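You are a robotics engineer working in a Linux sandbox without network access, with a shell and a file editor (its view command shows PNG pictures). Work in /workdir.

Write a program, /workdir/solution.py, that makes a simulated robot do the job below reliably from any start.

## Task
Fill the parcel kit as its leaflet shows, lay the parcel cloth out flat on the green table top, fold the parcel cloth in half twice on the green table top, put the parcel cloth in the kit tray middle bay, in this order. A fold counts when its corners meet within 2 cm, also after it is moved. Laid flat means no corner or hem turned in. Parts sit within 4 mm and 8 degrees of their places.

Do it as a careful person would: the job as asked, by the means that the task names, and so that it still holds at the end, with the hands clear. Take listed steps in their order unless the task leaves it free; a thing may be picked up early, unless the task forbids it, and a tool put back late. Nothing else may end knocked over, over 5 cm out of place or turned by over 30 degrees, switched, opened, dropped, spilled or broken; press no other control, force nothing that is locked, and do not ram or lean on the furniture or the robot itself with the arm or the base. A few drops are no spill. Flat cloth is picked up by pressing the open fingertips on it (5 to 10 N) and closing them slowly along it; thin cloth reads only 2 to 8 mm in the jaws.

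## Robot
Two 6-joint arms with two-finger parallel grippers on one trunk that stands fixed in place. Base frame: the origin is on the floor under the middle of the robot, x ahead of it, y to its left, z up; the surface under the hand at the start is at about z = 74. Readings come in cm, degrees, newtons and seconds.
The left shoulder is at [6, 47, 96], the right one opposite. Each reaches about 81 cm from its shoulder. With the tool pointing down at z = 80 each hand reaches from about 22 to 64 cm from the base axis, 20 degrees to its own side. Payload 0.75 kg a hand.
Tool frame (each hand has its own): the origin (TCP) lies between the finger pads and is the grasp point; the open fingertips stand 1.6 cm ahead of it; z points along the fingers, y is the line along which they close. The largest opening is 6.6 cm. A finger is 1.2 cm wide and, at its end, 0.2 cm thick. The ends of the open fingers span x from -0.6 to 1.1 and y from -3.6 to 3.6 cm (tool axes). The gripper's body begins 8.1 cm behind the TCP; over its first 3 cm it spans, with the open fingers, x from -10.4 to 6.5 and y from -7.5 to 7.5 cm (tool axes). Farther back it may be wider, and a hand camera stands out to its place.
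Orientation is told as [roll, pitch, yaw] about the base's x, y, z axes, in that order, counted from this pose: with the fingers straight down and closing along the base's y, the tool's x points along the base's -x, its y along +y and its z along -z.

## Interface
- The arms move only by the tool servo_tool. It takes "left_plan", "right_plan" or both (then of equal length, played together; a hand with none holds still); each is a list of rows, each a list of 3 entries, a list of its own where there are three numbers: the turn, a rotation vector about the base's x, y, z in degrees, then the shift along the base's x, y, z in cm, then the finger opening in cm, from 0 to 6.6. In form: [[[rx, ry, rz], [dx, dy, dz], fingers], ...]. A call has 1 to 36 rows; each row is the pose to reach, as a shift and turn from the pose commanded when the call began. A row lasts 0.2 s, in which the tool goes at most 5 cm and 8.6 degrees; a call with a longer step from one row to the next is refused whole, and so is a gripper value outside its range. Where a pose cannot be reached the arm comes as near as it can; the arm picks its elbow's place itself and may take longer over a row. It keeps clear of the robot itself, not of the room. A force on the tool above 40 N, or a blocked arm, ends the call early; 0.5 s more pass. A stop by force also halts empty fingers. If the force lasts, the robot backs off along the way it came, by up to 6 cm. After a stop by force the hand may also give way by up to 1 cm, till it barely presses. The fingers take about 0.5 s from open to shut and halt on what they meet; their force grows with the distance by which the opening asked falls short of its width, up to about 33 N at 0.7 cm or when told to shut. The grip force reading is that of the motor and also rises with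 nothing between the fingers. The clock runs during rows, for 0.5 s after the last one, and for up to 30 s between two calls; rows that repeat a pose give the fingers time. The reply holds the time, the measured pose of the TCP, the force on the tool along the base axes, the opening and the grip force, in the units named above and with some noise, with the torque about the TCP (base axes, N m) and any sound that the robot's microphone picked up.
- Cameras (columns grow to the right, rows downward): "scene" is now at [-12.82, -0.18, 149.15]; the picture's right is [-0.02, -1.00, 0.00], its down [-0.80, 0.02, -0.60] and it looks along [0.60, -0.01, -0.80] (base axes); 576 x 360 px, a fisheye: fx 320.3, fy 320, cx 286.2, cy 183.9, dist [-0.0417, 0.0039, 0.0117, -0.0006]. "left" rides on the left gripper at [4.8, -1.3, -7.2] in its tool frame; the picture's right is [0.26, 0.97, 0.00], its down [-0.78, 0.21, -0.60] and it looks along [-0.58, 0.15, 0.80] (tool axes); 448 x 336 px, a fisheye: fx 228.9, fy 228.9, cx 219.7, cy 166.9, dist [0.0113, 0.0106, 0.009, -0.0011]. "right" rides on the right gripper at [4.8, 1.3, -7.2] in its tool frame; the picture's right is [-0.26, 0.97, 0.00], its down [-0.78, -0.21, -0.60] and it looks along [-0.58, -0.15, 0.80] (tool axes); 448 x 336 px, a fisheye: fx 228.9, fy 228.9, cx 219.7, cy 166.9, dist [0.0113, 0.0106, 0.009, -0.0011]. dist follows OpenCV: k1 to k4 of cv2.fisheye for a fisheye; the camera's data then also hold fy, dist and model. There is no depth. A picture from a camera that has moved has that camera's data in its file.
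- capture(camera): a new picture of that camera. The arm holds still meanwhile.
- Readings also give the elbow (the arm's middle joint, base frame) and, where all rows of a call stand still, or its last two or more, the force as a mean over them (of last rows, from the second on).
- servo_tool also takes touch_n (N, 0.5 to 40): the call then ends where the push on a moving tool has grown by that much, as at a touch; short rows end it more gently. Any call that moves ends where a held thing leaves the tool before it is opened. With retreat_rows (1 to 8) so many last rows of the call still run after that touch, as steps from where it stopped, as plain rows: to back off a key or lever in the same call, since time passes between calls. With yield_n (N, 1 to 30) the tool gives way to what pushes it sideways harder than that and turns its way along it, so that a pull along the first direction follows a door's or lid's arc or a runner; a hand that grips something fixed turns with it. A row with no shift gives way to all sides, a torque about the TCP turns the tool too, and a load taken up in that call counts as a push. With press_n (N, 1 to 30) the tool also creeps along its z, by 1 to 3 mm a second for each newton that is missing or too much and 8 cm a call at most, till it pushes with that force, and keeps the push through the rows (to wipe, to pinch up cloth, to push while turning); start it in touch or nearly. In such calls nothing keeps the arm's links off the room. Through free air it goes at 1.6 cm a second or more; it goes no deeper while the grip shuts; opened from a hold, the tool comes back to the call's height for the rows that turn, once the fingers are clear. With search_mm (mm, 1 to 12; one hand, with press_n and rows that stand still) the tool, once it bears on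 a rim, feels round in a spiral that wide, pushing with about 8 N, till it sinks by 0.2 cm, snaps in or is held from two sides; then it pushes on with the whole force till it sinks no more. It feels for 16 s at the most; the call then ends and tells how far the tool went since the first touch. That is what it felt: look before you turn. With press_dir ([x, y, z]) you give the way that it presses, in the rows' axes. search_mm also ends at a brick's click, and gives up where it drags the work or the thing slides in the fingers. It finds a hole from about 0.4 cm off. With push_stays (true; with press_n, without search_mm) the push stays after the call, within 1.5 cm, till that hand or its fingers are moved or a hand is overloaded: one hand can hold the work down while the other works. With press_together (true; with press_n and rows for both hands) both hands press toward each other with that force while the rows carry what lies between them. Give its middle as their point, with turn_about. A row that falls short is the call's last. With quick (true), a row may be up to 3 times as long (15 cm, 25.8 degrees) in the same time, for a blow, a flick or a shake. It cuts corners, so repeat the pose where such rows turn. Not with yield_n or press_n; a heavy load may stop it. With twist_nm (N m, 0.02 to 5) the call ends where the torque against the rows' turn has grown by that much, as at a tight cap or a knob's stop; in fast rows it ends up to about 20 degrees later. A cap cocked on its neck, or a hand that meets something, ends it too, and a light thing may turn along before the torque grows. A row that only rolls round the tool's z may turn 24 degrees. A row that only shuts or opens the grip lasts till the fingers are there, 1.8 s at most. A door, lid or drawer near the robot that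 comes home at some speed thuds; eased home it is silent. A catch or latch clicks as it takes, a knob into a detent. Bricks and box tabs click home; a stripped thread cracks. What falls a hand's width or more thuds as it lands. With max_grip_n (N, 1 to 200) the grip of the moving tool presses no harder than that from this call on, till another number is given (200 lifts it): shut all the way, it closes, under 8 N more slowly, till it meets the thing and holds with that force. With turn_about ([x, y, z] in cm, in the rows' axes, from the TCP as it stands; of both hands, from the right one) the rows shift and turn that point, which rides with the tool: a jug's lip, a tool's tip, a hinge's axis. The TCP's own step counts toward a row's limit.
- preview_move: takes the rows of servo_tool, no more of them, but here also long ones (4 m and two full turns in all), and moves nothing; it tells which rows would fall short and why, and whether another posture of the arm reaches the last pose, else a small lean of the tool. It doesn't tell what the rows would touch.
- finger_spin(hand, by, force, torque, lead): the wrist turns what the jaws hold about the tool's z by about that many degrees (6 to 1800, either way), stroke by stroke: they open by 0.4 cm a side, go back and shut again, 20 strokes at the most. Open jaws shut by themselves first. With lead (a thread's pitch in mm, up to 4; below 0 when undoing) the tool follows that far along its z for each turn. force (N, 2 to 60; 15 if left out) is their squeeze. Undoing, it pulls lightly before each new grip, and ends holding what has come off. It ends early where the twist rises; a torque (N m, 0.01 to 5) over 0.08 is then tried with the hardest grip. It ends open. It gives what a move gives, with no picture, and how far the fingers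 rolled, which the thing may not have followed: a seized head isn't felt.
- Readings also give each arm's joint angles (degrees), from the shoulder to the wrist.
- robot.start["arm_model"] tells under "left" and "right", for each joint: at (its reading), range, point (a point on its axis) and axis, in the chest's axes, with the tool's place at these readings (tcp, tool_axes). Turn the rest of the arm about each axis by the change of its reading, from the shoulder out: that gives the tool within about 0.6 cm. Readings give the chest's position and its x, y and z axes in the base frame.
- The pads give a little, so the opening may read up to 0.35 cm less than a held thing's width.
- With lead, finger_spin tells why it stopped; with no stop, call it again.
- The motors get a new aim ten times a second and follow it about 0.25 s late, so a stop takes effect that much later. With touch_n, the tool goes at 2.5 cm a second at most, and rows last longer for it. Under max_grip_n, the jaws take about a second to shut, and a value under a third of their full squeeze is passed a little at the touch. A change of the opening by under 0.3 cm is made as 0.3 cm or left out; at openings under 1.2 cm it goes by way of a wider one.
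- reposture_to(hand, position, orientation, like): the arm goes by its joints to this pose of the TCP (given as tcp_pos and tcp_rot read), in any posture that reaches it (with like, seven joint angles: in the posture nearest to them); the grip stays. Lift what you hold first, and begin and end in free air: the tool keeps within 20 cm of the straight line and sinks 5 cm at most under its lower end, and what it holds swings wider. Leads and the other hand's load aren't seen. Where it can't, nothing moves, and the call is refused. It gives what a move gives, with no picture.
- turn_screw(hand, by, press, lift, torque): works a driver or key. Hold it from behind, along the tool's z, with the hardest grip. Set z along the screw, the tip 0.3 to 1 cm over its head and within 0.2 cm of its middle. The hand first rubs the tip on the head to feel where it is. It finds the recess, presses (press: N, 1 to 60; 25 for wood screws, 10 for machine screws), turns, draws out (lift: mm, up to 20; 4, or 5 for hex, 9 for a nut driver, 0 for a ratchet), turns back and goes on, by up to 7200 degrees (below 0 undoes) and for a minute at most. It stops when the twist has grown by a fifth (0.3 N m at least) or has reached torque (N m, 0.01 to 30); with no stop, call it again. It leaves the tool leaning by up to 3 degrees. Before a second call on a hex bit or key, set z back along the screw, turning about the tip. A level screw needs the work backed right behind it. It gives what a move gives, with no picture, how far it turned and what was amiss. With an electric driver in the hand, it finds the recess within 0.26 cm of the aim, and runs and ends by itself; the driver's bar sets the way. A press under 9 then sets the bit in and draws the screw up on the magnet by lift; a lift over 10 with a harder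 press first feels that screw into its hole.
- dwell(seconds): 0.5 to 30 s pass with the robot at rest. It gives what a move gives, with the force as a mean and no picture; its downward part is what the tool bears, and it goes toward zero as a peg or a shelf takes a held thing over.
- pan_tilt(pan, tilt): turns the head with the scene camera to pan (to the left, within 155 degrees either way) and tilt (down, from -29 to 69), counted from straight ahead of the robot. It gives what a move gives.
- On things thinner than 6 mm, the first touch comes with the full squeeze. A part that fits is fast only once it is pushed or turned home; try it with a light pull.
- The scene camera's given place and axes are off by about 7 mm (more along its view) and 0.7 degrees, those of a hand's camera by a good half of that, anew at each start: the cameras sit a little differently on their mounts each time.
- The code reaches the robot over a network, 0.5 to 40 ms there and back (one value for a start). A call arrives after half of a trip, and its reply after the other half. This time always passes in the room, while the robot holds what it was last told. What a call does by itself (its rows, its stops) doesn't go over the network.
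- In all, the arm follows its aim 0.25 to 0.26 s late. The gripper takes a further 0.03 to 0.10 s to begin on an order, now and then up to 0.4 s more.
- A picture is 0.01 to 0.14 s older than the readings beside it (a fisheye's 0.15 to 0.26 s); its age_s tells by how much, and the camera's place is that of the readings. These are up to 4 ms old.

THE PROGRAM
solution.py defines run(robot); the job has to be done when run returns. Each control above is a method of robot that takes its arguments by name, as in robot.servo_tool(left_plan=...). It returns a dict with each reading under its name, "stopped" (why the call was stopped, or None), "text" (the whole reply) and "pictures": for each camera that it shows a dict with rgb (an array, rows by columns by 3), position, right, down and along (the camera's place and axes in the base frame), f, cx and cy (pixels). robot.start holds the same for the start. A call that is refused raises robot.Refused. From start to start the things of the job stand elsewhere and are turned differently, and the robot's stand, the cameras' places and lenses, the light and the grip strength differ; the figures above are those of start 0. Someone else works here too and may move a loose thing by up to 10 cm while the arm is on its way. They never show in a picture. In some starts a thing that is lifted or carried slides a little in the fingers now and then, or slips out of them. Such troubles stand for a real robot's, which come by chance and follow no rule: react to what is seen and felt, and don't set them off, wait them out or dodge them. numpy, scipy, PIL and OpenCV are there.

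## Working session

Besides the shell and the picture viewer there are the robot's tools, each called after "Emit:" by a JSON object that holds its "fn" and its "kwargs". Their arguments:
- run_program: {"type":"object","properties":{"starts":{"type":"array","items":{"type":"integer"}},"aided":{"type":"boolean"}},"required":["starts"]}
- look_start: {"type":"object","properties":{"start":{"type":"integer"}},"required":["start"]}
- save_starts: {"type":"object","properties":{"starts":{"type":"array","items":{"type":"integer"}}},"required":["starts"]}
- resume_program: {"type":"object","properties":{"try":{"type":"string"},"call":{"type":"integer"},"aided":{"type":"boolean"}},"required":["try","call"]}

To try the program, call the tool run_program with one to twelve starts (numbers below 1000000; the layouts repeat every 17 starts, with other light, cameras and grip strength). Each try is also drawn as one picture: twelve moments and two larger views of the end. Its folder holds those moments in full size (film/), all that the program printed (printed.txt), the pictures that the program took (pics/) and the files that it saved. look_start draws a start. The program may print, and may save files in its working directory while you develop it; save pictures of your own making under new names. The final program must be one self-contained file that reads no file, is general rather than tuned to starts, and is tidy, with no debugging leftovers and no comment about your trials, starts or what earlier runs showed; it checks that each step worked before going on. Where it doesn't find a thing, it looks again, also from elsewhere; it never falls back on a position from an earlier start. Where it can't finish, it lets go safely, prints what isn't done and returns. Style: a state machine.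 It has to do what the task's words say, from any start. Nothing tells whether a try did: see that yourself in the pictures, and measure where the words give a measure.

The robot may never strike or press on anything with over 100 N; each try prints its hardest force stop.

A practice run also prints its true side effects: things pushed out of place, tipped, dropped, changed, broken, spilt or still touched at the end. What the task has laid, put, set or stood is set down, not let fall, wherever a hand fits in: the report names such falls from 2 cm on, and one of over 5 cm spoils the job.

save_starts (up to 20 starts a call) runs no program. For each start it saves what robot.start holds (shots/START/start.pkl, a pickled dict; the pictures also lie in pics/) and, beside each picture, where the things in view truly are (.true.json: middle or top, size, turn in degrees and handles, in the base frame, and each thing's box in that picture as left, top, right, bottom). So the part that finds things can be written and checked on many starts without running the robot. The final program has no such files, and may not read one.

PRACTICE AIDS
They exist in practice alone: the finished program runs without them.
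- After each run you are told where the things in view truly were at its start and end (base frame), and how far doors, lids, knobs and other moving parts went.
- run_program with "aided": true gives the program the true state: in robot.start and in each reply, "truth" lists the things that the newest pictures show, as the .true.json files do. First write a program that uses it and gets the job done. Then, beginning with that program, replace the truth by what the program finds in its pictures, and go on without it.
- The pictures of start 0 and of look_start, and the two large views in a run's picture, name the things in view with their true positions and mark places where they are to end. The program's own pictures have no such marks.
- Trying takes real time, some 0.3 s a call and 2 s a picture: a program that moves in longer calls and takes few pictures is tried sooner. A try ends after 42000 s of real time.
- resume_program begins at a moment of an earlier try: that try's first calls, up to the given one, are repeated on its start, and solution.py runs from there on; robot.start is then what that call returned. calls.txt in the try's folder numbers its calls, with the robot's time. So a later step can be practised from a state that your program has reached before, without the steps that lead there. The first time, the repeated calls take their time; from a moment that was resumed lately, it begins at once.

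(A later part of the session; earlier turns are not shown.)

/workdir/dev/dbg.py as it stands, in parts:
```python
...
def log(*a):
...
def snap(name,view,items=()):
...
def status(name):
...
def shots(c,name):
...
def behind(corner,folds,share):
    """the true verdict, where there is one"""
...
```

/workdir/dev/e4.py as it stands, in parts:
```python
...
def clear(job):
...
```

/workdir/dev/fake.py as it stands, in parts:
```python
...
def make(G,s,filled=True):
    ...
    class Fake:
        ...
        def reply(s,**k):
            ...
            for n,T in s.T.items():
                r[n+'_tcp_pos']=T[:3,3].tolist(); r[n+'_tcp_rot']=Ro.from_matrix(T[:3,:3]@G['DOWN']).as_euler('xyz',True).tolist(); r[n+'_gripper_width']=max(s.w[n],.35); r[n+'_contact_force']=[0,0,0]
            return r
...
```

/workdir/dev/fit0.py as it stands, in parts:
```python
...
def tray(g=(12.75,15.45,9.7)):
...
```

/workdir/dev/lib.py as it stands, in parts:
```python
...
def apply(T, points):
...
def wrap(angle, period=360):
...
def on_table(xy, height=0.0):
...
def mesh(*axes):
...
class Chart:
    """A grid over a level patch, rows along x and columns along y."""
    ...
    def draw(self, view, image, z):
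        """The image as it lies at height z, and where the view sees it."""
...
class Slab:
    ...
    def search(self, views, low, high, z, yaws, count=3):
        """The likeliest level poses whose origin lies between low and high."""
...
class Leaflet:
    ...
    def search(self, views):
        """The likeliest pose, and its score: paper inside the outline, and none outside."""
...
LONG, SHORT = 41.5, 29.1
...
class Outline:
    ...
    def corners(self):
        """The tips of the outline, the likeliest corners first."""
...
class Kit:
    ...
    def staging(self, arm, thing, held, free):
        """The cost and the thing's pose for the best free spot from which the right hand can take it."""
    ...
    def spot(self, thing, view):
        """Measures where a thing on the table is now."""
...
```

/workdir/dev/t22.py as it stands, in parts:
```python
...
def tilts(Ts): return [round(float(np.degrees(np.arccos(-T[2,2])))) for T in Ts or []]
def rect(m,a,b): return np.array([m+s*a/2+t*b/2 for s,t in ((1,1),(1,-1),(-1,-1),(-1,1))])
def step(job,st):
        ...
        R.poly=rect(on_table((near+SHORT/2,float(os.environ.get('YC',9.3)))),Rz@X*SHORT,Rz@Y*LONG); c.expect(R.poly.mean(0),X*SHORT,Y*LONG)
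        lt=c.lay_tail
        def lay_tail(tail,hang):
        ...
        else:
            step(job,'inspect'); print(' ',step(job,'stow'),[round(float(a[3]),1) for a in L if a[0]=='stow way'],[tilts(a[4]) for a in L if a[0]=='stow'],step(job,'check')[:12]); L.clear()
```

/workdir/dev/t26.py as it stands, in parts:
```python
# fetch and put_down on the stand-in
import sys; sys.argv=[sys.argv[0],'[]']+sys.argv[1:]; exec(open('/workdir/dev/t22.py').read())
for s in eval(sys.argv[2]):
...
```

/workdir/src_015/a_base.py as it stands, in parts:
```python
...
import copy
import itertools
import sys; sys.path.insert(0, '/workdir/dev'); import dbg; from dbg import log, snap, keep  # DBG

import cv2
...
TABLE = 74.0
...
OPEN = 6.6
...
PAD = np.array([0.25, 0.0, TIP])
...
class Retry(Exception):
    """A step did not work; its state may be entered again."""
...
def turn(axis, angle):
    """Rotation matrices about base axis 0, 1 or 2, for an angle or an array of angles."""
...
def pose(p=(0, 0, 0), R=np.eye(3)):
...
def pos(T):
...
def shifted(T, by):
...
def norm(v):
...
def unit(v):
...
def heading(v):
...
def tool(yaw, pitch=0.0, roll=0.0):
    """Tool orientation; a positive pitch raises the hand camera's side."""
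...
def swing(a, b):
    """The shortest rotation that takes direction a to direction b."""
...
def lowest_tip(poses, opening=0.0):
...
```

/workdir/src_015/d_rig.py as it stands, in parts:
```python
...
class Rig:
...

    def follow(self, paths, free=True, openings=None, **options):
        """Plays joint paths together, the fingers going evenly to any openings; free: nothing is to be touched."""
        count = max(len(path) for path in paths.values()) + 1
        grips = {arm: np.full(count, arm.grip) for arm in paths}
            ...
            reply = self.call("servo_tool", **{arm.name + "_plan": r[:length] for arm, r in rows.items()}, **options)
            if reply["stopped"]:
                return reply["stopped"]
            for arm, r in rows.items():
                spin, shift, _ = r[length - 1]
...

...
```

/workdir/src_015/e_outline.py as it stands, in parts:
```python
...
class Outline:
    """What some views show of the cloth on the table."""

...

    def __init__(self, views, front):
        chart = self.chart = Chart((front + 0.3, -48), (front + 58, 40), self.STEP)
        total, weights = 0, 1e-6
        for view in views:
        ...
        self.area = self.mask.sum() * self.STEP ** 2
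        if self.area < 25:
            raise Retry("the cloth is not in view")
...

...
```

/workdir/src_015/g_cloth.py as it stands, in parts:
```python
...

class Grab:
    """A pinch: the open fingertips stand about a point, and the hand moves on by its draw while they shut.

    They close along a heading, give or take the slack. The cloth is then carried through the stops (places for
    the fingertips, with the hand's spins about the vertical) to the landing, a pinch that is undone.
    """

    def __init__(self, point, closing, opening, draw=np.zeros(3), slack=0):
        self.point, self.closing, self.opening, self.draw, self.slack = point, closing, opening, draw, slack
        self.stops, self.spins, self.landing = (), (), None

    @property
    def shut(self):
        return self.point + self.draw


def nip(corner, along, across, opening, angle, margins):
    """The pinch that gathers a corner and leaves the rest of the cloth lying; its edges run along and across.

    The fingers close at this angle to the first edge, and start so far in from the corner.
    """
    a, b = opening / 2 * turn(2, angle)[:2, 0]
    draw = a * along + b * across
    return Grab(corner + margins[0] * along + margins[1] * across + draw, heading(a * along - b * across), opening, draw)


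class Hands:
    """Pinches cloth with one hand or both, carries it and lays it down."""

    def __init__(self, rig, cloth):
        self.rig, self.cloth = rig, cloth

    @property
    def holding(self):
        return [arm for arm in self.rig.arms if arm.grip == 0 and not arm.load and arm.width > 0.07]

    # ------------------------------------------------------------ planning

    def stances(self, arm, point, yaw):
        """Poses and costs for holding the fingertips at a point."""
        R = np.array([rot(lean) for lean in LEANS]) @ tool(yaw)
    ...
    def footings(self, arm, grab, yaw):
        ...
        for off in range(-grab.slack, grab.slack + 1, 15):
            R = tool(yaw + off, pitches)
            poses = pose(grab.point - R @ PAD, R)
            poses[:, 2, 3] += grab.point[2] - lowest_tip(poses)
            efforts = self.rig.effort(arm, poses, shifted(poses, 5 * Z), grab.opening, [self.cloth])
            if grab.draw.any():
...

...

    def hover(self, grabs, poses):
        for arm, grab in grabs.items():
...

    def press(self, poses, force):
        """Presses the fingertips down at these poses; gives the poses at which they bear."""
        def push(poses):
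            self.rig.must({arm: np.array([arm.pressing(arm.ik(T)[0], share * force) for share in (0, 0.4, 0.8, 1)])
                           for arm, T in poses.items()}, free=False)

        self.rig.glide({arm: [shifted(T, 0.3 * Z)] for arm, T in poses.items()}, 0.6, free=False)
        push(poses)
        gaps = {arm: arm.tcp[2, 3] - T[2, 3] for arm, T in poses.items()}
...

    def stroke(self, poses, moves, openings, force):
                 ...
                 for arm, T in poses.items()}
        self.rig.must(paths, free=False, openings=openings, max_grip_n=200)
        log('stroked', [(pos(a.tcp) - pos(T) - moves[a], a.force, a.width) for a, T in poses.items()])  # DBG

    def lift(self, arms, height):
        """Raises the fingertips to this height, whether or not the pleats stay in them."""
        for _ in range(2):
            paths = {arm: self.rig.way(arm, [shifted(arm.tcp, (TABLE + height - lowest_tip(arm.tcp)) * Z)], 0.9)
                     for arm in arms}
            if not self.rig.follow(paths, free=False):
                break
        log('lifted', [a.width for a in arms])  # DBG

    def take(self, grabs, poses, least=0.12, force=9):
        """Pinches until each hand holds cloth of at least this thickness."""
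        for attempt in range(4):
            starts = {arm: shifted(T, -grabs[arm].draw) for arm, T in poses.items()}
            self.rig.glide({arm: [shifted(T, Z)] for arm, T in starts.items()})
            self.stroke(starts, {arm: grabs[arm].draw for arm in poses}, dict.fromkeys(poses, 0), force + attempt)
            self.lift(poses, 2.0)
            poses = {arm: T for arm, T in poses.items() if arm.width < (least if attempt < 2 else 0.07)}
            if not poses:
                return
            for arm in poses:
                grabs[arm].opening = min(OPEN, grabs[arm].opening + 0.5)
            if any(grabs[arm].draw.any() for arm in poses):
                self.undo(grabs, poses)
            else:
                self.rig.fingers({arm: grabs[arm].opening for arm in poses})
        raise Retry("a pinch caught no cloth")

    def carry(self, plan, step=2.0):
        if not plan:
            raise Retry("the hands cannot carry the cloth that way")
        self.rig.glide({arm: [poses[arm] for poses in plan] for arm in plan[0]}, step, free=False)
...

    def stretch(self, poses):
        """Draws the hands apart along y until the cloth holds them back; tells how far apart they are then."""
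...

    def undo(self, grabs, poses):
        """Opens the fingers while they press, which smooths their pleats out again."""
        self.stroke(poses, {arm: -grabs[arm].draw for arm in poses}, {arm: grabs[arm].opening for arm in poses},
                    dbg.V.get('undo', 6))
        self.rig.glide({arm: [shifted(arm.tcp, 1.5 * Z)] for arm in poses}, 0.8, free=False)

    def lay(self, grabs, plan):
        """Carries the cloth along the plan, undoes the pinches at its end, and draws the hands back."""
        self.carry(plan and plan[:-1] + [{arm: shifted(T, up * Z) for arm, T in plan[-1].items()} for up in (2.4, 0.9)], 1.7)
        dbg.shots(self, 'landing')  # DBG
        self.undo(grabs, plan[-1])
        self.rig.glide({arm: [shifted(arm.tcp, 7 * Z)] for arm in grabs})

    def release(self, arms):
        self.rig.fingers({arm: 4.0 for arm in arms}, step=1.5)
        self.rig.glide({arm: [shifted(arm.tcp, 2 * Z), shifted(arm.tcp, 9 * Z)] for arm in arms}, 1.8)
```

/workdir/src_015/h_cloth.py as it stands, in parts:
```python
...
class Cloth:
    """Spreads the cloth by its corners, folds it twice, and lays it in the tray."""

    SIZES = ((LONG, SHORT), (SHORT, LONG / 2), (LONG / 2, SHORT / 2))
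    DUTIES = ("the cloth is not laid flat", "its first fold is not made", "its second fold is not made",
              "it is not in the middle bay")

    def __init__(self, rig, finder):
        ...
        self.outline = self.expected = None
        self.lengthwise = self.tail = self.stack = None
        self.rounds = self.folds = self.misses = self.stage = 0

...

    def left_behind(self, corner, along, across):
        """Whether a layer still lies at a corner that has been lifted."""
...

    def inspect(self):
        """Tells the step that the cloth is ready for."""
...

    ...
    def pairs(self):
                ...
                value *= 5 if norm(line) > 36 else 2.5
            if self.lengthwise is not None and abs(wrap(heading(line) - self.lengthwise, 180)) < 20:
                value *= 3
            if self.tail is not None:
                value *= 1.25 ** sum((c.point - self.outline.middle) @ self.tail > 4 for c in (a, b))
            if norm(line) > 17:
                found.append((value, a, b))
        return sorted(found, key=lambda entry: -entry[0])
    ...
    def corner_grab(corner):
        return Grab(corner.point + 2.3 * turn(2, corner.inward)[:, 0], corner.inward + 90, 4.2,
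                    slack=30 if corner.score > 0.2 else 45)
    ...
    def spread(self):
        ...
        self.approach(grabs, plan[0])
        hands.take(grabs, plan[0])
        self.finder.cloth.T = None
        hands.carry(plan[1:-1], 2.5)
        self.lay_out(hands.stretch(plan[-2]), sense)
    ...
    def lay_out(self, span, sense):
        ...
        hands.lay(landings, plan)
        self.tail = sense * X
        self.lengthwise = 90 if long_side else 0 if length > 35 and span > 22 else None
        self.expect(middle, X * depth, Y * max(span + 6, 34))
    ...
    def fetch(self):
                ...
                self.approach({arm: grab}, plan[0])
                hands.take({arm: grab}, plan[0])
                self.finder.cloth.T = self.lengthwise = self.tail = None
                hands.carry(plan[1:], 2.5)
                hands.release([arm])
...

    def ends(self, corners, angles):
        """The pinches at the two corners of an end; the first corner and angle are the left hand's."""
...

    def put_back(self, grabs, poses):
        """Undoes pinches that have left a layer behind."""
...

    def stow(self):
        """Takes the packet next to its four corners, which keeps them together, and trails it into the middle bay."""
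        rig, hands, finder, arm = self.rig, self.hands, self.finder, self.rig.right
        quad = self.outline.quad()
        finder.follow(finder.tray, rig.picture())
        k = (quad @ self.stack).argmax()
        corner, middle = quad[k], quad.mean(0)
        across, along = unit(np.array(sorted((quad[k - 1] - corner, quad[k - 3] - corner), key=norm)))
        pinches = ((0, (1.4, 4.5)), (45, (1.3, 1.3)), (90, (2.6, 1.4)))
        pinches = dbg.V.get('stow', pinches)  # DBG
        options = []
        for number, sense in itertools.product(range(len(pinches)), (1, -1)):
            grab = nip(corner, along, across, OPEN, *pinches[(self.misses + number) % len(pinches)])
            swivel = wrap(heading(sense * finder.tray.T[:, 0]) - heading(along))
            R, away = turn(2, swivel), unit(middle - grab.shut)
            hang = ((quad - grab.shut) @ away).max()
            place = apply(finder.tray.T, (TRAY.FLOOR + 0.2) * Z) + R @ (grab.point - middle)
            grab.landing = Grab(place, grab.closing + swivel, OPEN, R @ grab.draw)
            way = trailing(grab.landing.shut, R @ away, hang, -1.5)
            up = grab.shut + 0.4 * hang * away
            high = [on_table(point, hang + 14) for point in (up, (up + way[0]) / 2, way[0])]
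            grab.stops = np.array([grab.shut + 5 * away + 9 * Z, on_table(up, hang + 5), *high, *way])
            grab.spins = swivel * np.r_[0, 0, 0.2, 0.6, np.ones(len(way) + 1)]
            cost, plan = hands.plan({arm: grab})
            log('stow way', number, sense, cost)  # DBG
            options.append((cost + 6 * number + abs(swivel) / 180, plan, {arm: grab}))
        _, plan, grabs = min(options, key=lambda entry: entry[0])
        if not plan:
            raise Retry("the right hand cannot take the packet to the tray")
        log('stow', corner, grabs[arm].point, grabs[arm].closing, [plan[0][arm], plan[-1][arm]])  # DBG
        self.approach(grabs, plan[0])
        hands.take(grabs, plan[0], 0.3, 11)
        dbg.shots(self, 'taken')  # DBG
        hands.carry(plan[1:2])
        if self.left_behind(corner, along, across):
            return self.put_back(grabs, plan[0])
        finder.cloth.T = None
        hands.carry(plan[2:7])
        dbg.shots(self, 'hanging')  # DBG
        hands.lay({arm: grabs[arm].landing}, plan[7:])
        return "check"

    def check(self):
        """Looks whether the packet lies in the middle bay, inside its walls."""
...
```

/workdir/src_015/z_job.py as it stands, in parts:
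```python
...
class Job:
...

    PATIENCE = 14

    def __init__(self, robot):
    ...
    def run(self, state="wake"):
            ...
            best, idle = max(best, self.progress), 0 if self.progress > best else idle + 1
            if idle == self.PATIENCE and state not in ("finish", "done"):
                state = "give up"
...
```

```bash
cd /workdir
python3 - <<'E'
import re
p='src/g_cloth.py'; s=open(p).read()
a=s.index('class Grab:'); b=s.index('class Hands:')
s=s[:a]+'''class Grab:
    """A pinch: the open fingertips stand about a point, and the hand moves on by its draw while they shut.

    They close along a heading, give or take the slack; the hand heels over as much as the draw slopes.
    The cloth is then carried through the stops (places for the fingertips, with the hand's spins about
    the vertical) to the landing, a pinch that is undone.
    """

    def __init__(self, point, closing, opening, draw=np.zeros(3), slack=0):
        self.point, self.closing, self.opening, self.draw, self.slack = point, closing, opening, draw, slack
        self.stops, self.spins, self.landing = (), (), None

    @property
    def shut(self):
        return self.point + self.draw

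    def widen(self, by):
        """Opens it wider, on the side to which the hand draws; tells how far that moves the shut fingers."""
        by = min(by, OPEN - self.opening)
        shift = by / 2 * unit(self.draw)
        self.point, self.draw, self.opening = self.point + shift, self.draw + shift, self.opening + by
        return 2 * shift


class Ear:
    """A corner whose edges run along and across, with a line that leads into the cloth from just inside it."""

    PIN = 4.3

    def __init__(self, tip, along, across, angle, margin):
        self.tip, self.along, self.across, self.margin = tip, along, across, margin
        self.way = turn(2, angle)[:2, 0] @ (along, across)

    def at(self, depth):
        return self.tip + self.margin * (self.along + self.across) + depth * self.way

    def pinch(self, opening, sense=1):
        """Gathers the ear towards the inner finger, or with sense -1 the cloth towards the outer one."""
        return Grab(self.at(opening / 2), heading(self.way), opening, sense * opening / 2 * self.way)

    def wipe(self, depth=PIN):
        """Undoing this pinch pins the cloth with the inner finger, and sweeps the outer one lightly over the ear."""
        return Grab(self.at(depth - OPEN / 2), heading(self.way), OPEN, OPEN / 2 * (self.way - 0.026 * Z))


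'''+s[b:]
s=s.replace('''            R = tool(yaw + off, pitches)
            poses = pose(grab.point - R @ PAD, R)
            poses[:, 2, 3] += grab.point[2] - lowest_tip(poses)
''','''            R = swing(grab.draw * (1, 1, 0), grab.draw) @ tool(yaw + off, pitches)
            poses = pose(grab.point - R @ PAD, R)
            poses[:, 2, 3] += grab.shut[2] - 2 * grab.draw[2] - lowest_tip(poses)
''').replace("grab.shut[2] - 2 * grab.draw[2] - lowest_tip(poses)","grab.point[2] - grab.draw[2] - lowest_tip(poses)")
a=s.index('    def hover('); b=s.index('    def press(')
s=s[:a]+'''    def staging(self, arm, T, away):
        """A pose in free air, farther from the other hand, from which the tool glides to T."""
        poses = np.array([shifted(T, 1.5 * away + back * unit(arm.shoulder - pos(T)) + up * Z)
                          for back, up in ((5, 3), (5, 8), (2.5, 8), (0, 8))] + [T])
        ways = np.array([shifted(T, share * (pos(poses) - pos(T))) for share in (1, 0.7, 0.4)])
        gaps = self.rig.clearance(arm, ways.reshape(-1, 4, 4), alone=True).reshape(3, -1) + [[0], [0.5], [1]]
        return poses[np.where(arm.ik(poses)[1] > 0, np.minimum(gaps.min(0), 2.0), -np.inf).argmax()]

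    def hover(self, grabs, poses):
        """Brings the open hands over their pinches, and parks a hand that has none."""
        for arm, grab in grabs.items():
            arm.grip = grab.opening
        above = {arm: shifted(T, 5 * Z - grabs[arm].draw) for arm, T in poses.items()}
        goals = {arm: arm.park for arm in self.rig.arms if norm(pos(arm.tcp) - pos(arm.park)) > 3} | above
        crowded = len(above) == 2 and apart(*(arm.balls(T, OPEN) for arm, T in above.items())) < 7
        if crowded:
            middle = np.mean([pos(T) for T in above.values()], 0)
            goals = {arm: self.staging(arm, T, unit(pos(T) - middle)) for arm, T in above.items()}
        self.rig.go_all(goals)
        if crowded:
            self.rig.glide({arm: [T] for arm, T in above.items()})

'''+s[b:]
s=s.replace('''                           for arm, T in poses.items()}, free=False)

        self.rig.glide({arm: [shifted(T, 0.3 * Z)] for arm, T in poses.items()}, 0.6, free=False)
''','''                           for arm, T in poses.items()}, free=False, cloth="pressed")

        self.rig.glide({arm: [shifted(T, 0.3 * Z)] for arm, T in poses.items()}, 0.6, free=False, cloth="held")
''')
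s=s.replace("self.rig.must(paths, free=False, openings=openings, max_grip_n=200)","self.rig.must(paths, free=False, openings=openings, cloth=\"pressed\", max_grip_n=200)")
a=s.index('    def lift('); b=s.index('    def stretch(')
s=s[:a]+'''    def lift(self, arms, height):
        """Raises the fingertips to this height, whether or not the pleats stay in them."""
        self.rig.glide({arm: [shifted(arm.tcp, (TABLE + height - lowest_tip(arm.tcp)) * Z)] for arm in arms},
                       0.9, free=False, cloth="held")

    def take(self, grabs, poses, least, force=9):
        """Pinches until each hand holds cloth of at least its given thickness."""
        for attempt in range(4):
            starts = {arm: shifted(T, -grabs[arm].draw) for arm, T in poses.items()}
            self.rig.glide({arm: [shifted(T, Z)] for arm, T in starts.items()})
            self.stroke(starts, {arm: grabs[arm].draw for arm in poses}, dict.fromkeys(poses, 0), force + attempt)
            self.lift(poses, 2.0)
            log('lifted', attempt, [(a.name, grabs[a].opening, a.width) for a in poses]); dbg.shots(self, 'pinched')  # DBG
            poses = {arm: T for arm, T in poses.items() if arm.width < (least[arm] if attempt < 2 else 0.07)}
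            if not poses:
                return
            if any(grabs[arm].draw.any() for arm in poses):
                self.undo(grabs, poses)
            poses = {arm: shifted(T, grabs[arm].widen(0.5)) for arm, T in poses.items()}
            self.rig.fingers({arm: grabs[arm].opening for arm in poses})
        raise Retry("a pinch caught no cloth")

    def carry(self, plan, step=2.0, free=False):
        if not plan:
            raise Retry("the hands cannot carry the cloth that way")
        self.rig.glide({arm: [poses[arm] for poses in plan] for arm in plan[0]}, step, free=free, cloth="held")
        if len(self.holding) < len(plan[0]):
            raise Retry("the cloth has left the fingers")

'''+s[b:]
a=s.index('    def undo('); b=s.index('    def release(')
s=s[:a]+'''    def undo(self, grabs, poses):
        """Opens the fingers while they press, which smooths the cloth between them."""
        self.stroke(poses, {arm: -grabs[arm].draw for arm in poses}, {arm: grabs[arm].opening for arm in poses}, 6)
        self.lift(poses, 1.8)

    def lay(self, grabs, plan):
        """Carries the cloth along the plan, undoes the pinches at its end, and draws the hands back."""
        self.carry(plan and plan[:-1] + [{arm: shifted(T, up * Z) for arm, T in plan[-1].items()} for up in (2.4, 0.9)], 1.7)
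        dbg.shots(self, 'landing')  # DBG
        if dbg.V.get('plain stow') and len(grabs) == 1: (a, T), = plan[-1].items(); self.rig.must({a: a.line(a.tcp, shifted(T, 0.9 * Z - grabs[a].draw * .4), .5)}, free=False, openings={a: 2.6}, cloth='held'); return self.rig.glide({a: [shifted(a.tcp, 9 * Z)]})  # DBG
        self.undo(grabs, plan[-1])
        self.rig.glide({arm: [shifted(arm.tcp, 7 * Z)] for arm in grabs})

    def unroll(self, ears, poses, depths, layers):
        """Lets go of ears that were carried over, held at these depths, then brushes and wipes them outward.

        The poses are those of the wipes, and so many layers will lie under the fingers.
        """
        def over(depths, up=0.0):
            return {arm: shifted(T, (depths[arm] - Ear.PIN) * ears[arm].way + (0.38 * layers + up) * Z)
                    for arm, T in poses.items()}

        gap = 1.8 + 0.2 * layers
        ends, pins = dict.fromkeys(ears, Ear.PIN - OPEN + gap / 2), dict.fromkeys(ears, Ear.PIN)
        self.carry([over(depths, 1.5), over(depths)], 1.2)
        log('landed', [pos(a.tcp) - pos(T) for a, T in over(depths).items()]); dbg.shots(self, 'landing')  # DBG
        self.rig.fingers(dict.fromkeys(ears, gap), step=0.8)
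        dbg.shots(self, 'opened')  # DBG
        if dbg.V.get('no skim'): ends, pins = depths, {a: d + 2.3 for a, d in depths.items()}  # DBG
        self.rig.glide({arm: [T] for arm, T in over(ends).items()}, 0.7, free=False, cloth="held")
        self.rig.glide({arm: [T] for arm, T in over(ends, 3).items()}, cloth="held")
        dbg.shots(self, 'skimmed')  # DBG
        self.rig.glide({arm: [T] for arm, T in over(pins, 3).items()}, openings=dict.fromkeys(ears, 0))
        if dbg.V.get('no skim'): self.undo({a: e.wipe() for a, e in ears.items()}, over(pins, -0.38 * layers)); dbg.shots(self, 'wiped0'); self.rig.glide({a: [T] for a, T in over(dict.fromkeys(ears, Ear.PIN), 3).items()}, openings=dict.fromkeys(ears, 0))  # DBG
        self.undo({arm: ear.wipe() for arm, ear in ears.items()}, poses)
        self.rig.glide({arm: [shifted(arm.tcp, 6 * Z)] for arm in ears})
        dbg.shots(self, 'wiped')  # DBG

'''+s[b:]
open(p,'w').write(s)

p='src/d_rig.py'; s=open(p).read()
s=s.replace('''    def follow(self, paths, free=True, openings=None, **options):
        """Plays joint paths together, the fingers going evenly to any openings; free: nothing is to be touched."""
''','''    def follow(self, paths, free=True, openings=None, cloth=None, **options):
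        """Plays joint paths together, the fingers going evenly to any openings; free: nothing is to be touched.

        With cloth ("held" or "pressed") the move goes on after a finger has lost touch with it.
        """
''')
s=s.replace('''            if reply["stopped"]:
                return reply["stopped"]
''','''            slip = cloth and re.search(r"row (\\d+).*left the tool", reply["stopped"] or "")
            if slip:
                for arm in paths if cloth == "pressed" else ():
                    arm.command = arm.fk(arm.q)
                done += max(1, min(int(slip[1]), length - 1))
                continue
            if reply["stopped"]:
                return reply["stopped"]
''')
open(p,'w').write(s)
p='src/a_base.py'; s=open(p).read()
s=s.replace("import itertools\n","import itertools\nimport re\n"); open(p,'w').write(s)
E
grep -h "left the tool" runs/015_start*/log.txt | cut -c1-260 | head -12; grep -n "nip(" src/*.py
```

```text
[344 643] RETRY a move was stopped: stopped in row 11 (left hand): the held thing left the tool; the commanded pose is now the measured one
[343 647] RETRY a move was stopped: stopped in row 11 (left hand): the held thing left the tool; the commanded pose is now the measured one
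[361 680] RETRY a move was stopped: stopped in row 10 (left hand): the held thing left the tool; the commanded pose is now the measured one
[452 858] RETRY a move was stopped: stopped in row 9 (left hand): the held thing left the tool; the commanded pose is now the measured one
[339 652] RETRY a move was stopped: stopped in row 9 (left hand): the held thing left the tool; the commanded pose is now the measured one
[392 745] RETRY a move was stopped: stopped in row 11 (left hand): the held thing left the tool; the commanded pose is now the measured one
[288 532] RETRY a move was stopped: stopped in row 5 (right hand): the held thing left the tool; the commanded pose is now the measured one
[435 772] RETRY a move was stopped: stopped in row 9 (left hand): the held thing left the tool; the commanded pose is now the measured one
[324 602] RETRY a move was stopped: stopped in row 4 (right hand): the held thing left the tool; the commanded pose is now the measured one
[364 688] RETRY a move was stopped: stopped in row 8 (left hand): the held thing left the tool; the commanded pose is now the measured one
[408 775] RETRY a move was stopped: stopped in row 10 (right hand): the held thing left the tool; the commanded pose is now the measured one
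src/h_cloth.py:278:        return {arm: nip(corner, np.cross(across, Z), inward, opening, angle, (margin, margin + 0.8 * (1 - angle / 45)))
src/h_cloth.py:426:            grab = nip(corner, along, across, OPEN, *pinches[(self.misses + number) % len(pinches)])
```

```bash
cd /workdir && python3 - <<'E'
p='src/g_cloth.py'; s=open(p).read()
s=s.replace('''class Grab:
''','''def contact(T):
    """The point of the shut fingertips that bears on the table at this pose, in the tool's axes."""
    return PAD - 0.85 * np.clip(T[..., 2, :1] / 0.2, -1, 1) * X


class Grab:
''',1)
s=s.replace('''            poses = pose(grab.point - R @ PAD, R)
            poses[:, 2, 3] += grab.point[2] - grab.draw[2] - lowest_tip(poses)
''','''            poses = pose(grab.point, R) @ pose(-contact(R))
            poses[:, 2, 3] += grab.point[2] - grab.draw[2] - lowest_tip(poses)
''')
a=s.index('    def unroll('); b=s.index('    def release(')
s=s[:a]+'''    def unroll(self, ears, poses, holds, layers):
        """Lets go of ears that were carried over, then brushes and wipes them outward.

        The poses are those of the wipes; each hold is an ear's depth in the fingers and the point of the
        fingertips that has it. So many layers will lie under the fingers.
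        """
        def over(depth, up=0.0):
            return {arm: [shifted(T, (depth - Ear.PIN) * ears[arm].way + (0.38 * layers + up) * Z)]
                    for arm, T in poses.items()}

        rig, gap = self.rig, 1.8 + 0.2 * layers
        landings = {arm: shifted(poses[arm], (ears[arm].at(depth) - apply(poses[arm], point)) * (1, 1, 0) + 0.38 * layers * Z)
                    for arm, (depth, point) in holds.items()}
        self.carry([{arm: shifted(T, 1.5 * Z) for arm, T in landings.items()}, landings], 1.2)
        log('landed', [pos(a.tcp) - pos(T) for a, T in landings.items()]); dbg.shots(self, 'landing')  # DBG
        rig.fingers(dict.fromkeys(ears, gap), step=0.8)
        dbg.shots(self, 'opened')  # DBG
        if dbg.V.get('no skim'): d = max(d for d, _ in holds.values()) + 2.3; self.lift(ears, 4); rig.glide(over(d, 2.5), openings=dict.fromkeys(ears, 0)); self.undo({a: e.wipe() for a, e in ears.items()}, {a: T for a, (T,) in over(d, -0.38 * layers).items()})  # DBG
        else:  # DBG
         rig.glide(over(Ear.PIN - OPEN + gap / 2), 0.7, free=False, cloth="held")
        self.lift(ears, 4.0)
        dbg.shots(self, 'skimmed')  # DBG
        rig.glide(over(Ear.PIN, 2.5), openings=dict.fromkeys(ears, 0))
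        self.undo({arm: ear.wipe() for arm, ear in ears.items()}, poses)
        self.lift(ears, 8.0)
        dbg.shots(self, 'wiped')  # DBG

'''+s[b:]
open(p,'w').write(s)

p='src/h_cloth.py'; s=open(p).read()
a=s.index('    def ends('); b=s.index('    def put_back(')
s=s[:a]+'''    def ears(self, tips, along, angles):
        """Each hand's ear at the two corners of an end, from which the cloth lies along; the left hand's come first."""
        across = unit(tips[0] - tips[1])
        along = np.cross(across, Z) * np.sign(np.cross(across, Z) @ along)
        return {arm: Ear(tip, along, inward, angle, (0.8, 1.1)[self.folds])
                for arm, tip, inward, angle in zip(self.rig.arms, tips, (-across, across), angles)}

    def fold_grabs(self, tips, angles, tail):
        """The grabs that lift the corners at tips, draw the other end to tail, and carry the corners over to it."""
        back, length = self.BACKS[self.folds], self.SIZES[self.folds][0]
        opening = min(OPEN, dbg.V.get('openings', (4.4, 5.5))[self.folds] + 0.5 * self.misses)
        ears, targets, grabs = self.ears(tips, -back, angles), self.ears(tail, back, angles), {}
        for arm, ear in ears.items():
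            grab, end = ear.pinch(opening), targets[arm].at(opening)
            hem = (end - targets[arm].tip) @ back
            free = length / 2 - hem
            way = np.array([(free + 0.3, free + 0.16 * (length - hem)), (free + 0.3, free + 0.7), (5.5, 6.5)])
            grab.stops = np.vstack([grab.shut + 3 * ear.along + 6 * Z, end + way @ (back, Z)])
            grab.spins = wrap(heading(-targets[arm].way) - grab.closing) * np.array([0.25, 0.5, 0.5, 0.51])
            grab.landing, grabs[arm] = targets[arm].wipe(), grab
        return grabs

    def fold_ways(self):
        """Ways to fold, each with what speaks against it: the corners to lift, their ears' angles, the tail's place."""
        quad, back, (length, width) = self.outline.quad(), self.BACKS[self.folds], self.SIZES[self.folds]
        sides = np.roll(quad, -1, 0) - quad
        for k in range(4):
            tip = self.outline.tip(quad[k], unit(sides[k]), -unit(sides[k - 1]), 5, 1.8)
            quad[k] = quad[k] if tip is None else tip
        order, across = np.argsort(-quad @ back), np.cross(Z, back)
        tips, start = quad[order[:2]], quad[order[2:]].mean(0)
        if abs(norm(tips[0] - tips[1]) - width) > 4 or abs(unit(tips[0] - tips[1]) @ back) > 0.4:
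            return
        if self.folds:
            near = max(start[0] + 1, self.finder.front + 2)
            places = [on_table((max(near, x), start[1])) for x in (26, 28.5, 23.5)]
        else:
            middle = np.clip(start[0], self.finder.front + width / 2 + 1.3, np.inf)
            places = [on_table((middle, y)) for y in (7, 4, 10, 1, -3) if y - length / 2 > self.wall + 2.5]
        angles = dbg.V.get('angles', ((45, 25, 0), (0, 15)))[self.folds]
        for side in (across, -across)[:2 - self.folds]:
            tips = tips[np.argsort(-tips @ side)]
            able = [[(rank, angle) for rank, angle in enumerate(angles)
                     if self.hands.pinches(arm, self.ears(tips, -back, (angle, angle))[arm].pinch(5))] for arm in self.rig.arms]
            for choice in itertools.product(*able, enumerate(places)):
                ranks, (left, right, place) = zip(*choice)
                yield np.dot(ranks, (2.5, 2.5, 1.2)), tips, (left, right), place + np.outer((0.5, -0.5), width * side)

    def tail_corners(self, guesses, reach):
        """The corners of the tail as the hands see them near these guesses while they hold up the other end."""
        back, across = self.BACKS[self.folds], unit(guesses[0] - guesses[1])
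        held = np.array([apply(arm.tcp, PAD) for arm in self.rig.arms])
        sheet = np.vstack([held + np.outer((2, -2), across) + step * back for step in (-1.5, 2.5)])
        scene, tips = self.picture(), []
        for arm, guess, outward in zip(self.rig.arms, guesses, (across, -across)):
            views = self.picture(arm), scene
            for view in views:
                view.hide(np.vstack([sheet, on_table(sheet)]), 2)
            now = self.seen(*views)
            rim = on_table(now.rim[now.sure & (norm(now.rim - guess[:2]) < reach)])
            point = rim[(rim @ (outward - back)).argmax()] if len(rim) else guess
            tip = now.tip(point, back, -outward, 4.5, 1.2)
            log('tail', arm.name, guess[:2], point[:2], tip)  # DBG
            tips.append(tip if tip is not None and norm(tip - point) < 1.5 else np.full(3, np.nan))
        dbg.status('tail')  # DBG
        moves = np.array(tips) - guesses
        known = np.isfinite(moves).all(1, keepdims=True)
        return guesses + np.where(known, moves, np.nansum(moves, 0)), known.sum()

    def fold(self):
        """Lifts one end by its corners, draws the other within reach of both hands, and lays the corners on its corners."""
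        rig, hands, back, best = self.rig, self.hands, self.BACKS[self.folds], (np.inf,)
        for drawback, *way in sorted(self.fold_ways(), key=lambda way: way[0]):
            if best[0] > drawback + 5:
                cost, plan = hands.plan(self.fold_grabs(*way))
                log('fold way', way[0][:, :2].round(1).tolist(), way[1], way[2].mean(0)[:2], cost)  # DBG
                best = min(best, (cost + drawback, plan, *way), key=lambda entry: entry[0])
        if len(best) == 1:
            print("the hands do not reach an end of the cloth")
            self.folds = 0
            return "spread"
        _, plan, tips, angles, tail = best
        log('fold plan', angles, tail.mean(0)[:2], [list(p.values()) for p in (plan[0], plan[-1])])  # DBG
        planned = self.fold_grabs(tips, angles, tail)
        now = self.approach(planned, plan[0])
        for k, ear in enumerate(self.ears(tips, -back, angles).values()):
            tip = now.tip(ear.tip, ear.along, ear.across, 4, 1.2)
            log('hover tip', tips[k][:2], tip)  # DBG
            tips[k] = tips[k] if tip is None else tip
        dbg.status('before fold')  # DBG
        ears, grabs = self.ears(tips, -back, angles), self.fold_grabs(tips, angles, tail)
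        poses = {arm: shifted(T, grabs[arm].shut - planned[arm].shut) for arm, T in plan[0].items()}
        hands.take(grabs, poses, {rig.left: (0.12, 0.3)[self.folds], rig.right: 0.12}, 10 + self.folds)
        holds = {arm: (grabs[arm].opening - 0.2, contact(T)) for arm, T in poses.items()}
        offsets = {arm: (grabs[arm].opening - planned[arm].opening) * ear.way for arm, ear in ears.items()}
        stops = [{arm: shifted(T, offsets[arm]) @ pose(PAD - holds[arm][1]) for arm, T in stop.items()} for stop in plan[1:-1]]
        hands.carry(stops[:1])
        if self.folds and self.left_behind(rig.left, ears[rig.left]):
            return self.put_back(grabs, {arm: shifted(T, offsets[arm]) for arm, T in poses.items()})
        self.finder.cloth.T = None
        hands.carry(stops[1:3], 1.6)
        self.close(tail, angles, holds, stops[3])
        self.folds, self.misses = self.folds + 1, 0
        return "inspect"

    def close(self, tail, angles, holds, stop):
        """Brings the held corners over by way of this stop, and lays them on the corners of the tail, which is near there."""
        hands, back, (length, width) = self.hands, self.BACKS[self.folds], self.SIZES[self.folds]
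        tips, seen = self.tail_corners(tail, 6)
        hands.carry([{arm: shifted(T, (tips - tail).mean(0)) for arm, T in stop.items()}], 1.5, free=True)
        tips, again = self.tail_corners(tips, 2.5 if seen else 6)
        if not seen + again or abs(norm(tips[0] - tips[1]) - width) > 2.5:
            raise Retry("the corners of the tail are not seen")
        ears = self.ears(tips, back, angles)
        plan = hands.onward(dict.fromkeys(ears, ()), {arm: ear.wipe() for arm, ear in ears.items()})
        log('close', tips[:, :2].round(2).tolist(), plan and list(plan[-1].values()))  # DBG
        if not plan:
            raise Retry("the hands do not reach the corners of the tail")
        hands.unroll(ears, plan[0], holds, 2 + 2 * self.folds)
        self.expect(tips.mean(0) + length / 4 * back, length / 2 * back, tips[0] - tips[1])

'''+s[b:]
s=s.replace('''    DUTIES = (''','''    BACKS = (-Y, X)
    DUTIES = (''')
s=s.replace('''    """Spreads the cloth by its corners, folds it twice, and lays it in the tray."""
''','''    """Spreads the cloth by its corners, folds it twice, and lays it in the tray.

    It is folded from right to left, then from far to near, so its four corners end at the near left.
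    """
''')
s=s.replace("self.lengthwise = self.tail = self.stack = None","self.lengthwise = self.tail = self.opposite = None")
a=s.index('    def left_behind('); b=s.index('    def inspect(')
s=s[:a]+'''    def left_behind(self, arm, ear):
        """Whether a layer still lies at an ear that this hand has lifted."""
        view = self.picture(arm)
        points = ear.tip + mesh(np.linspace(0.6, 3, 8), np.linspace(0.6, 3, 8)) @ (ear.along, ear.across)
        share = (sample(view.covered(), view.pixel(points)) * view.sees(points)).mean()
        log('behind', share, view.sees(points).mean()); dbg.shots(self, 'peek'); share = dbg.behind(ear.tip, self.folds, share)  # DBG
        return share > 0.3

'''+s[b:]
s=s.replace('''            if self.lengthwise is not None and abs(wrap(heading(line) - self.lengthwise, 180)) < 20:
                value *= 3
''','''            if self.lengthwise is not None and abs(wrap(heading(line) - self.lengthwise, 180)) < 20:
                value *= 3
            if self.opposite is not None:
                held = sum(norm(self.opposite - c.point).min() < 8 for c in (a, b))
                value *= 0.05 if held != 1 else 4 if norm(line) > 35 else 1
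''')
s=s.replace("            if norm(line) > 17:\n","            if 17 < norm(line) < LONG + 2.5:\n")
s=s.replace('''corner.inward + 90, 4.2,''','''corner.inward + 90, dbg.V.get('corner opening', 4.2),''')
s=s.replace('''        hands.take(grabs, plan[0])
        self.finder.cloth.T = None
        hands.carry(plan[1:-1], 2.5)''','''        hands.take(grabs, plan[0], dict.fromkeys(grabs, 0.12))
        self.finder.cloth.T = None
        hands.carry(plan[1:-1], 2.5)''')
s=s.replace('''        self.tail = sense * X
''','''        self.tail, self.opposite = sense * X, end + np.outer((0.5, -0.5), span * Y) if span >= 40 else None
''')
s=s.replace("hands.take({arm: grab}, plan[0])","hands.take({arm: grab}, plan[0], {arm: 0.12})")
s=s.replace("self.finder.cloth.T = self.lengthwise = self.tail = None","self.finder.cloth.T = self.lengthwise = self.tail = self.opposite = None")
s=s.replace("            self.lengthwise = self.tail = None\n","            self.lengthwise = self.tail = self.opposite = None\n")
a=s.index('    def stow('); b=s.index('    def check(')
s=s[:a]+'''    def stow(self):
        """Takes the packet with one finger on its four corners, which keeps them together, and trails it into the bay."""
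        rig, hands, finder, arm = self.rig, self.hands, self.finder, self.rig.right
        quad = self.outline.quad()
        finder.follow(finder.tray, rig.picture())
        k = (quad @ (Y - X)).argmax()
        corner, middle = quad[k], quad.mean(0)
        across, along = unit(np.array(sorted((quad[k - 1] - corner, quad[k - 3] - corner), key=norm)))
        angles = dbg.V.get('stow', (40, 15, 70))
        options = []
        for number, sense in itertools.product(range(len(angles)), (1, -1)):
            ear = Ear(corner, along, across, angles[(self.misses + number) % len(angles)], 1.6)
            grab = ear.pinch(OPEN, -1)
            swivel = wrap(heading(sense * finder.tray.T[:, 0]) - heading(along))
            R, away = turn(2, swivel), unit(middle - grab.shut)
            hang = ((quad - ear.at(OPEN)) @ away).max()
            place = apply(finder.tray.T, (TRAY.FLOOR + 0.2) * Z) + R @ (grab.point - middle)
            grab.landing = Grab(place, grab.closing + swivel, OPEN, R @ grab.draw)
            way = trailing(grab.landing.shut, R @ away, hang, 2)
            high = [on_table(point, hang + 14) for point in (middle, (middle + way[0]) / 2, way[0])]
            grab.stops = np.array([grab.shut + 8 * Z, grab.shut + 0.3 * hang * away + (hang + 5) * Z, *high, *way])
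            grab.spins = swivel * np.r_[0, 0, 0.2, 0.6, np.ones(len(way) + 1)]
            cost, plan = hands.plan({arm: grab})
            log('stow way', number, sense, cost)  # DBG
            options.append((cost + 6 * number + abs(swivel) / 180, plan, {arm: grab}, ear))
        _, plan, grabs, ear = min(options, key=lambda entry: entry[0])
        if not plan:
            raise Retry("the right hand cannot take the packet to the tray")
        log('stow', corner, grabs[arm].point, grabs[arm].closing, [plan[0][arm], plan[-1][arm]])  # DBG
        self.approach(grabs, plan[0])
        hands.take(grabs, plan[0], {arm: 0.4}, 12)
        hands.carry(plan[1:2])
        if self.left_behind(arm, ear):
            return self.put_back(grabs, plan[0])
        finder.cloth.T = None
        hands.carry(plan[2:7])
        dbg.shots(self, 'hanging')  # DBG
        hands.lay({arm: grabs[arm].landing}, plan[7:])
        return "check"

'''+s[b:]
open(p,'w').write(s)
p='src/z_job.py'; s=open(p).read()
s=s.replace("    PATIENCE = 14\n","    PATIENCE = {\"kit\": 20, \"cloth\": 46}\n")
s=s.replace('if idle == self.PATIENCE and state not in ("finish", "done"):','if idle >= self.PATIENCE["kit" if self.kit.slot else "cloth"] and state not in ("finish", "done"):')
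open(p,'w').write(s)
E
sed -n '/^class View/,/^class Chart/p' src/b_vision.py
```

```text
class View:
    """A picture, the pose of its camera, and which pixels the robot itself hides."""

    def __init__(self, picture, frame, reference=None):
        self.lens = tuple(picture[k] for k in ("f", "fy", "cx", "cy", "dist"))
        self.frame = frame
        self.rgb = np.asarray(picture["rgb"], np.uint8)
        self.hidden = np.zeros(self.rgb.shape[:2], np.uint8)
        self.arm = self.q = None
        self.floor = 0.0
        logs = self.logs().reshape(-1, 3)[::5]
        green = logs[(logs[:, 0] < -0.14) & (logs[:, 1] > 0.05) & (logs[:, 2] > 3.8)]
        if len(green) < 0.02 * len(logs) and reference is not None:
            self.reference = reference
        else:
            green = green[norm(green[:, :2] - np.median(green[:, :2], 0)) < 0.08]
            self.reference = np.median(green, 0)
        self.maps = None

    def logs(self):
        L = np.log(cv2.GaussianBlur(self.rgb.astype(np.float32), (0, 0), 0.7) + 4)
        return np.dstack([L[..., 0] - L[..., 1], L[..., 1] - L[..., 2], L[..., 1]])

    def share(self, *materials):
        """For each pixel, the chance that it shows one of these materials."""
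        if self.maps is None:
            colour = self.logs() - self.reference.astype(np.float32)
            noise = 0.015 * np.exp(-np.minimum(colour[..., 2], 0))
            odds = {}
            for name, (lit, shaded, spread) in MATERIALS.items():
                scale = np.float32([1 / spread, 1 / spread, 1 / 0.16])
                way = np.float32(np.subtract(shaded, lit)) * scale
                miss = (colour - np.float32(lit)) * scale
                miss -= np.clip(miss @ way / (way @ way), 0, 1)[..., None] * way
                widen = 1 + (noise / spread) ** 2
                square = (miss[..., 0] ** 2 + miss[..., 1] ** 2) / widen + miss[..., 2] ** 2
                odds[name] = (1 + square / 6) ** -4.5
            total = sum(odds.values()) + 0.004
            self.maps = {name: np.uint8(255 * value / total) for name, value in odds.items()}
        return sum(self.maps[name].astype(np.float32) for name in materials) / 255

    def covered(self):
        """For each pixel, how surely it shows something other than the green top; glare bleaches colours."""
        logs = self.logs()
        glare = np.clip((logs[..., 2] - 5.25) / 0.2, 0, 1)
        return np.clip((logs[..., 0] - np.float32(self.reference[0]) + 0.13 * glare - 0.15) / 0.2, 0, 1)

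    @property
    def eye(self):
        return pos(self.frame)

    def pixel(self, points):
        local = (np.asarray(points) - self.eye) @ self.frame[:3, :3]
        f, fy, cx, cy, k = self.lens
        radius = norm(local[..., :2]) + 1e-9
        angle = np.minimum(np.arctan2(radius, local[..., 2]), 1.6)
        a2 = angle * angle
        bent = angle * (1 + a2 * (k[0] + a2 * (k[1] + a2 * (k[2] + a2 * k[3])))) / radius
        return np.stack([cx + f * bent * local[..., 0], cy + fy * bent * local[..., 1]], -1)

    def hide(self, points, grow=0):
        """Marks the convex body with these corners as hidden."""
        a, b = np.triu_indices(len(points), 1)
        share = np.linspace(0, 1, 5)[:, None, None]
        pixels = self.pixel((points[a] * share + points[b] * (1 - share)).reshape(-1, 3))
        hull = cv2.convexHull(np.int32(pixels.round()))
        cv2.fillConvexPoly(self.hidden, hull, 1)
        if grow:
            cv2.polylines(self.hidden, [hull], True, 1, 2 * grow)

    def hide_fingers(self, T, opening):
        for finger in finger_points(opening, (TIP, -5, -7)):
            self.hide(apply(T, finger), 4)
        dark = cv2.morphologyEx(np.uint8(self.share("black", "robot") > 0.3), cv2.MORPH_OPEN, np.ones((3, 3)))
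        self.hidden &= cv2.dilate(cv2.morphologyEx(dark, cv2.MORPH_CLOSE, np.ones((9, 9))), np.ones((7, 7)))

    def hide_balls(self, centres, radii):
        for (u, v), size in zip(self.pixel(centres), self.lens[0] * radii / norm(centres - self.eye)):
            cv2.circle(self.hidden, (int(u), int(v)), int(size) + 2, 1, -1)

    def sees(self, points):
        u = self.pixel(points)
        height, width = self.hidden.shape
        inside = (u > 2).all(-1) & (u < (width - 3, height - 3)).all(-1)
        inside &= norm(u - self.lens[2:4]) < 1.08 * self.lens[0]
        rays = points - self.eye
        drop = np.clip((STAND[1][2] - self.eye[2]) / np.minimum(rays[..., 2], -1e-6), 0, 1)
        behind_stand = (drop < 1) & (self.eye[0] + drop * rays[..., 0] < STAND[1][0])
        inside &= points[..., 2] > self.floor
        return inside & ~behind_stand & (sample(self.hidden, u, cv2.INTER_NEAREST) == 0)


def sample(image, pixels, how=cv2.INTER_LINEAR):
    flat = np.float32(pixels).reshape(-1, 2)
    count = len(flat)
    flat = np.vstack([flat, np.zeros((1024 - count % 1024, 2), np.float32)]).reshape(-1, 1024, 2)
    values = cv2.remap(image, flat, None, how, borderMode=cv2.BORDER_REPLICATE)
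    return values.reshape((-1,) + image.shape[2:])[:count].reshape(np.shape(pixels)[:-1] + image.shape[2:])


class Chart:
```

```bash
cd /workdir && python3 - <<'E'
p='src/e_outline.py'; s=open(p).read()
s=s.replace('''    """What some views show of the cloth on the table."""''','''    """What some views show of the cloth on the table, or of its part about a spot."""''')
s=s.replace('''    def __init__(self, views, front):
        chart = self.chart = Chart((front + 0.3, -48), (front + 58, 40), self.STEP)
''','''    def __init__(self, views, front, spot=None):
        low, high = ((0, -48), (front + 58, 40)) if spot is None else (spot[:2] - 10, spot[:2] + 10)
        chart = self.chart = Chart((max(low[0], front + 0.3), low[1]), high, self.STEP)
''')
s=s.replace("if self.area < 25:","if self.area < (25 if spot is None else 5):")
open(p,'w').write(s)
p='src/h_cloth.py'; s=open(p).read()
a=s.index('    def tail_corners('); b=s.index('    def fold(self')
s=s[:a]+'''    def corner_near(self, views, guess, along, across, reach):
        """The corner with edges in these directions that the views show within reach of a guess; else nan."""
        try:
            now = Outline(views, self.finder.front, guess)
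        except Retry:
            return guess * np.nan
        rim = on_table(now.rim[now.sure & (norm(now.rim - guess[:2]) < reach)])
        point = rim[(rim @ (along + across)).argmin()] if len(rim) else guess
        tip = now.tip(point, along, across, 4.5, 1.2)
        log('corner', guess[:2], point[:2], tip)  # DBG
        return tip if tip is not None and norm(tip - point) < 1.5 else guess * np.nan

    def tail_corners(self, guesses, reach):
        """The tail's corners, near these guesses, while the hands hold up the other end; and how many are seen."""
        back, across = self.BACKS[self.folds], unit(guesses[0] - guesses[1])
        held = np.array([apply(arm.tcp, PAD) for arm in self.rig.arms]) + np.outer((2, -2), across)
        sheet = np.vstack([held - 1.5 * back, held + 2.5 * back, held + 2.5 * Z])
        views = [self.picture(arm) for arm in (*self.rig.arms, None)]
        for view in views:
            view.hide(np.vstack([sheet, on_table(sheet)]), 2)
        moves = np.array([self.corner_near((view, views[-1]), guess, back, inward, reach)
                          for view, guess, inward in zip(views, guesses, (-across, across))]) - guesses
        dbg.status('tail'); [dbg.snap('tail%d' % k, v, [guesses + np.nan_to_num(moves)]) for k, v in enumerate(views)]  # DBG
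        known = np.isfinite(moves).all(1, keepdims=True)
        return guesses + np.where(known, moves, np.nansum(moves, 0)), known.sum()

'''+s[b:]
s=s.replace('''            return
        if self.folds:
            near''','''            return
        width = min(width, norm(tips[0] - tips[1]))
        if self.folds:
            near''')
s=s.replace("way = trailing(grab.landing.shut, R @ away, hang, 2)","way = trailing(grab.landing.shut, R @ away, hang, 4)")
s=s.replace("np.array([grab.shut + 8 * Z, grab.shut + 0.3 * hang * away + (hang + 5) * Z, *high, *way])","np.array([grab.shut + 6 * away + 8 * Z, grab.shut + 7 * away + (hang + 5) * Z, *high, *way])")
open(p,'w').write(s)

p='dev/t22.py'; s=open(p).read()
a=s.index("        lt=c.lay_tail"); b=s.index("        else:\n            step(job,'inspect'); print(' ',step(job,'stow')")
s=s[:a]+'''        cl=c.close
        def close(tail,*a):
            l,w=c.SIZES[c.folds]; B=c.BACKS[c.folds]; R.poly=rect(tail.mean(0)+(l/4+.8)*B,l/2*B,w*np.cross(Z,B)); return cl(tail,*a)
        c.close=close
        for k in (1,2):
            step(job,'inspect'); r=step(job,'fold')
            print(' ',r,[(a[1],a[2].round(1).tolist(),[round(float(T[0,3])) for T in a[3][0]]) for a in L if a[0]=='fold plan'],[round(float(a[4]),1) for a in L if a[0]=='fold way'][:8],'tilts',[tilts(p) for a in L if a[0]=='fold plan' for p in a[3][:1]],[tilts(a[2]) for a in L if a[0]=='close'],[a[3] is not None for a in L if a[0]=='corner']); L.clear()
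            if c.folds!=k: break
'''+s[b:]
open(p,'w').write(s)
E
sed -i 's/max(s.w\[n\],.35)/max(s.w[n],.45)/' dev/fake.py
python3 dev/build.py && time python3 dev/t22.py "[0,5,8,4]" fold 2>&1 | tail -30
```

```text
== 0 front 17.9 board 52.2 wall -17.4
the hands do not reach an end of the cloth
  fold>spread 0cpu 0s [] [] tilts [] [] []
== 5 front 17.9 board 47.8 wall -32.4
the hands do not reach an end of the cloth
  fold>spread 0cpu 0s [] [] tilts [] [] []
== 8 front 22.0 board 53.8 wall -27.4
  fold>inspect 6cpu 50s [((45, 0), [37.8, 1.0], [28, 53])] [inf, inf, inf, inf, inf, inf, inf, inf] tilts [[8, 20]] [[20, 28]] [False, True, True, True]
  fold>inspect 2cpu 42s [((0, 0), [26.0, -10.1], [46, 46])] [2.9] tilts [[24, 12]] [[24, 12]] [True, True, True, True]
  stow>check 2cpu 41s [1.6, 1.9, 1.6, 1.7, 1.7, 1.4] [[0, 0]] check>RETRY 
== 4 front 22.0 board 58.9 wall -37.4
  fold>inspect 5cpu 50s [((45, 0), [37.8, 1.0], [29, 53])] [inf, inf, inf, inf, inf, inf, inf, inf] tilts [[8, 20]] [[20, 28]] [True, True, True, True]
  fold>inspect 2cpu 42s [((0, 0), [26.0, -10.2], [46, 46])] [2.7] tilts [[28, 4]] [[20, 16]] [True, True, True, True]
  stow>check 2cpu 42s [1.7, 1.7, 1.7, 1.8, 4.1, 1.3] [[0, 0]] check>RETRY 
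real	0m26.926s
user	0m30.828s
sys	0m0.638s
```

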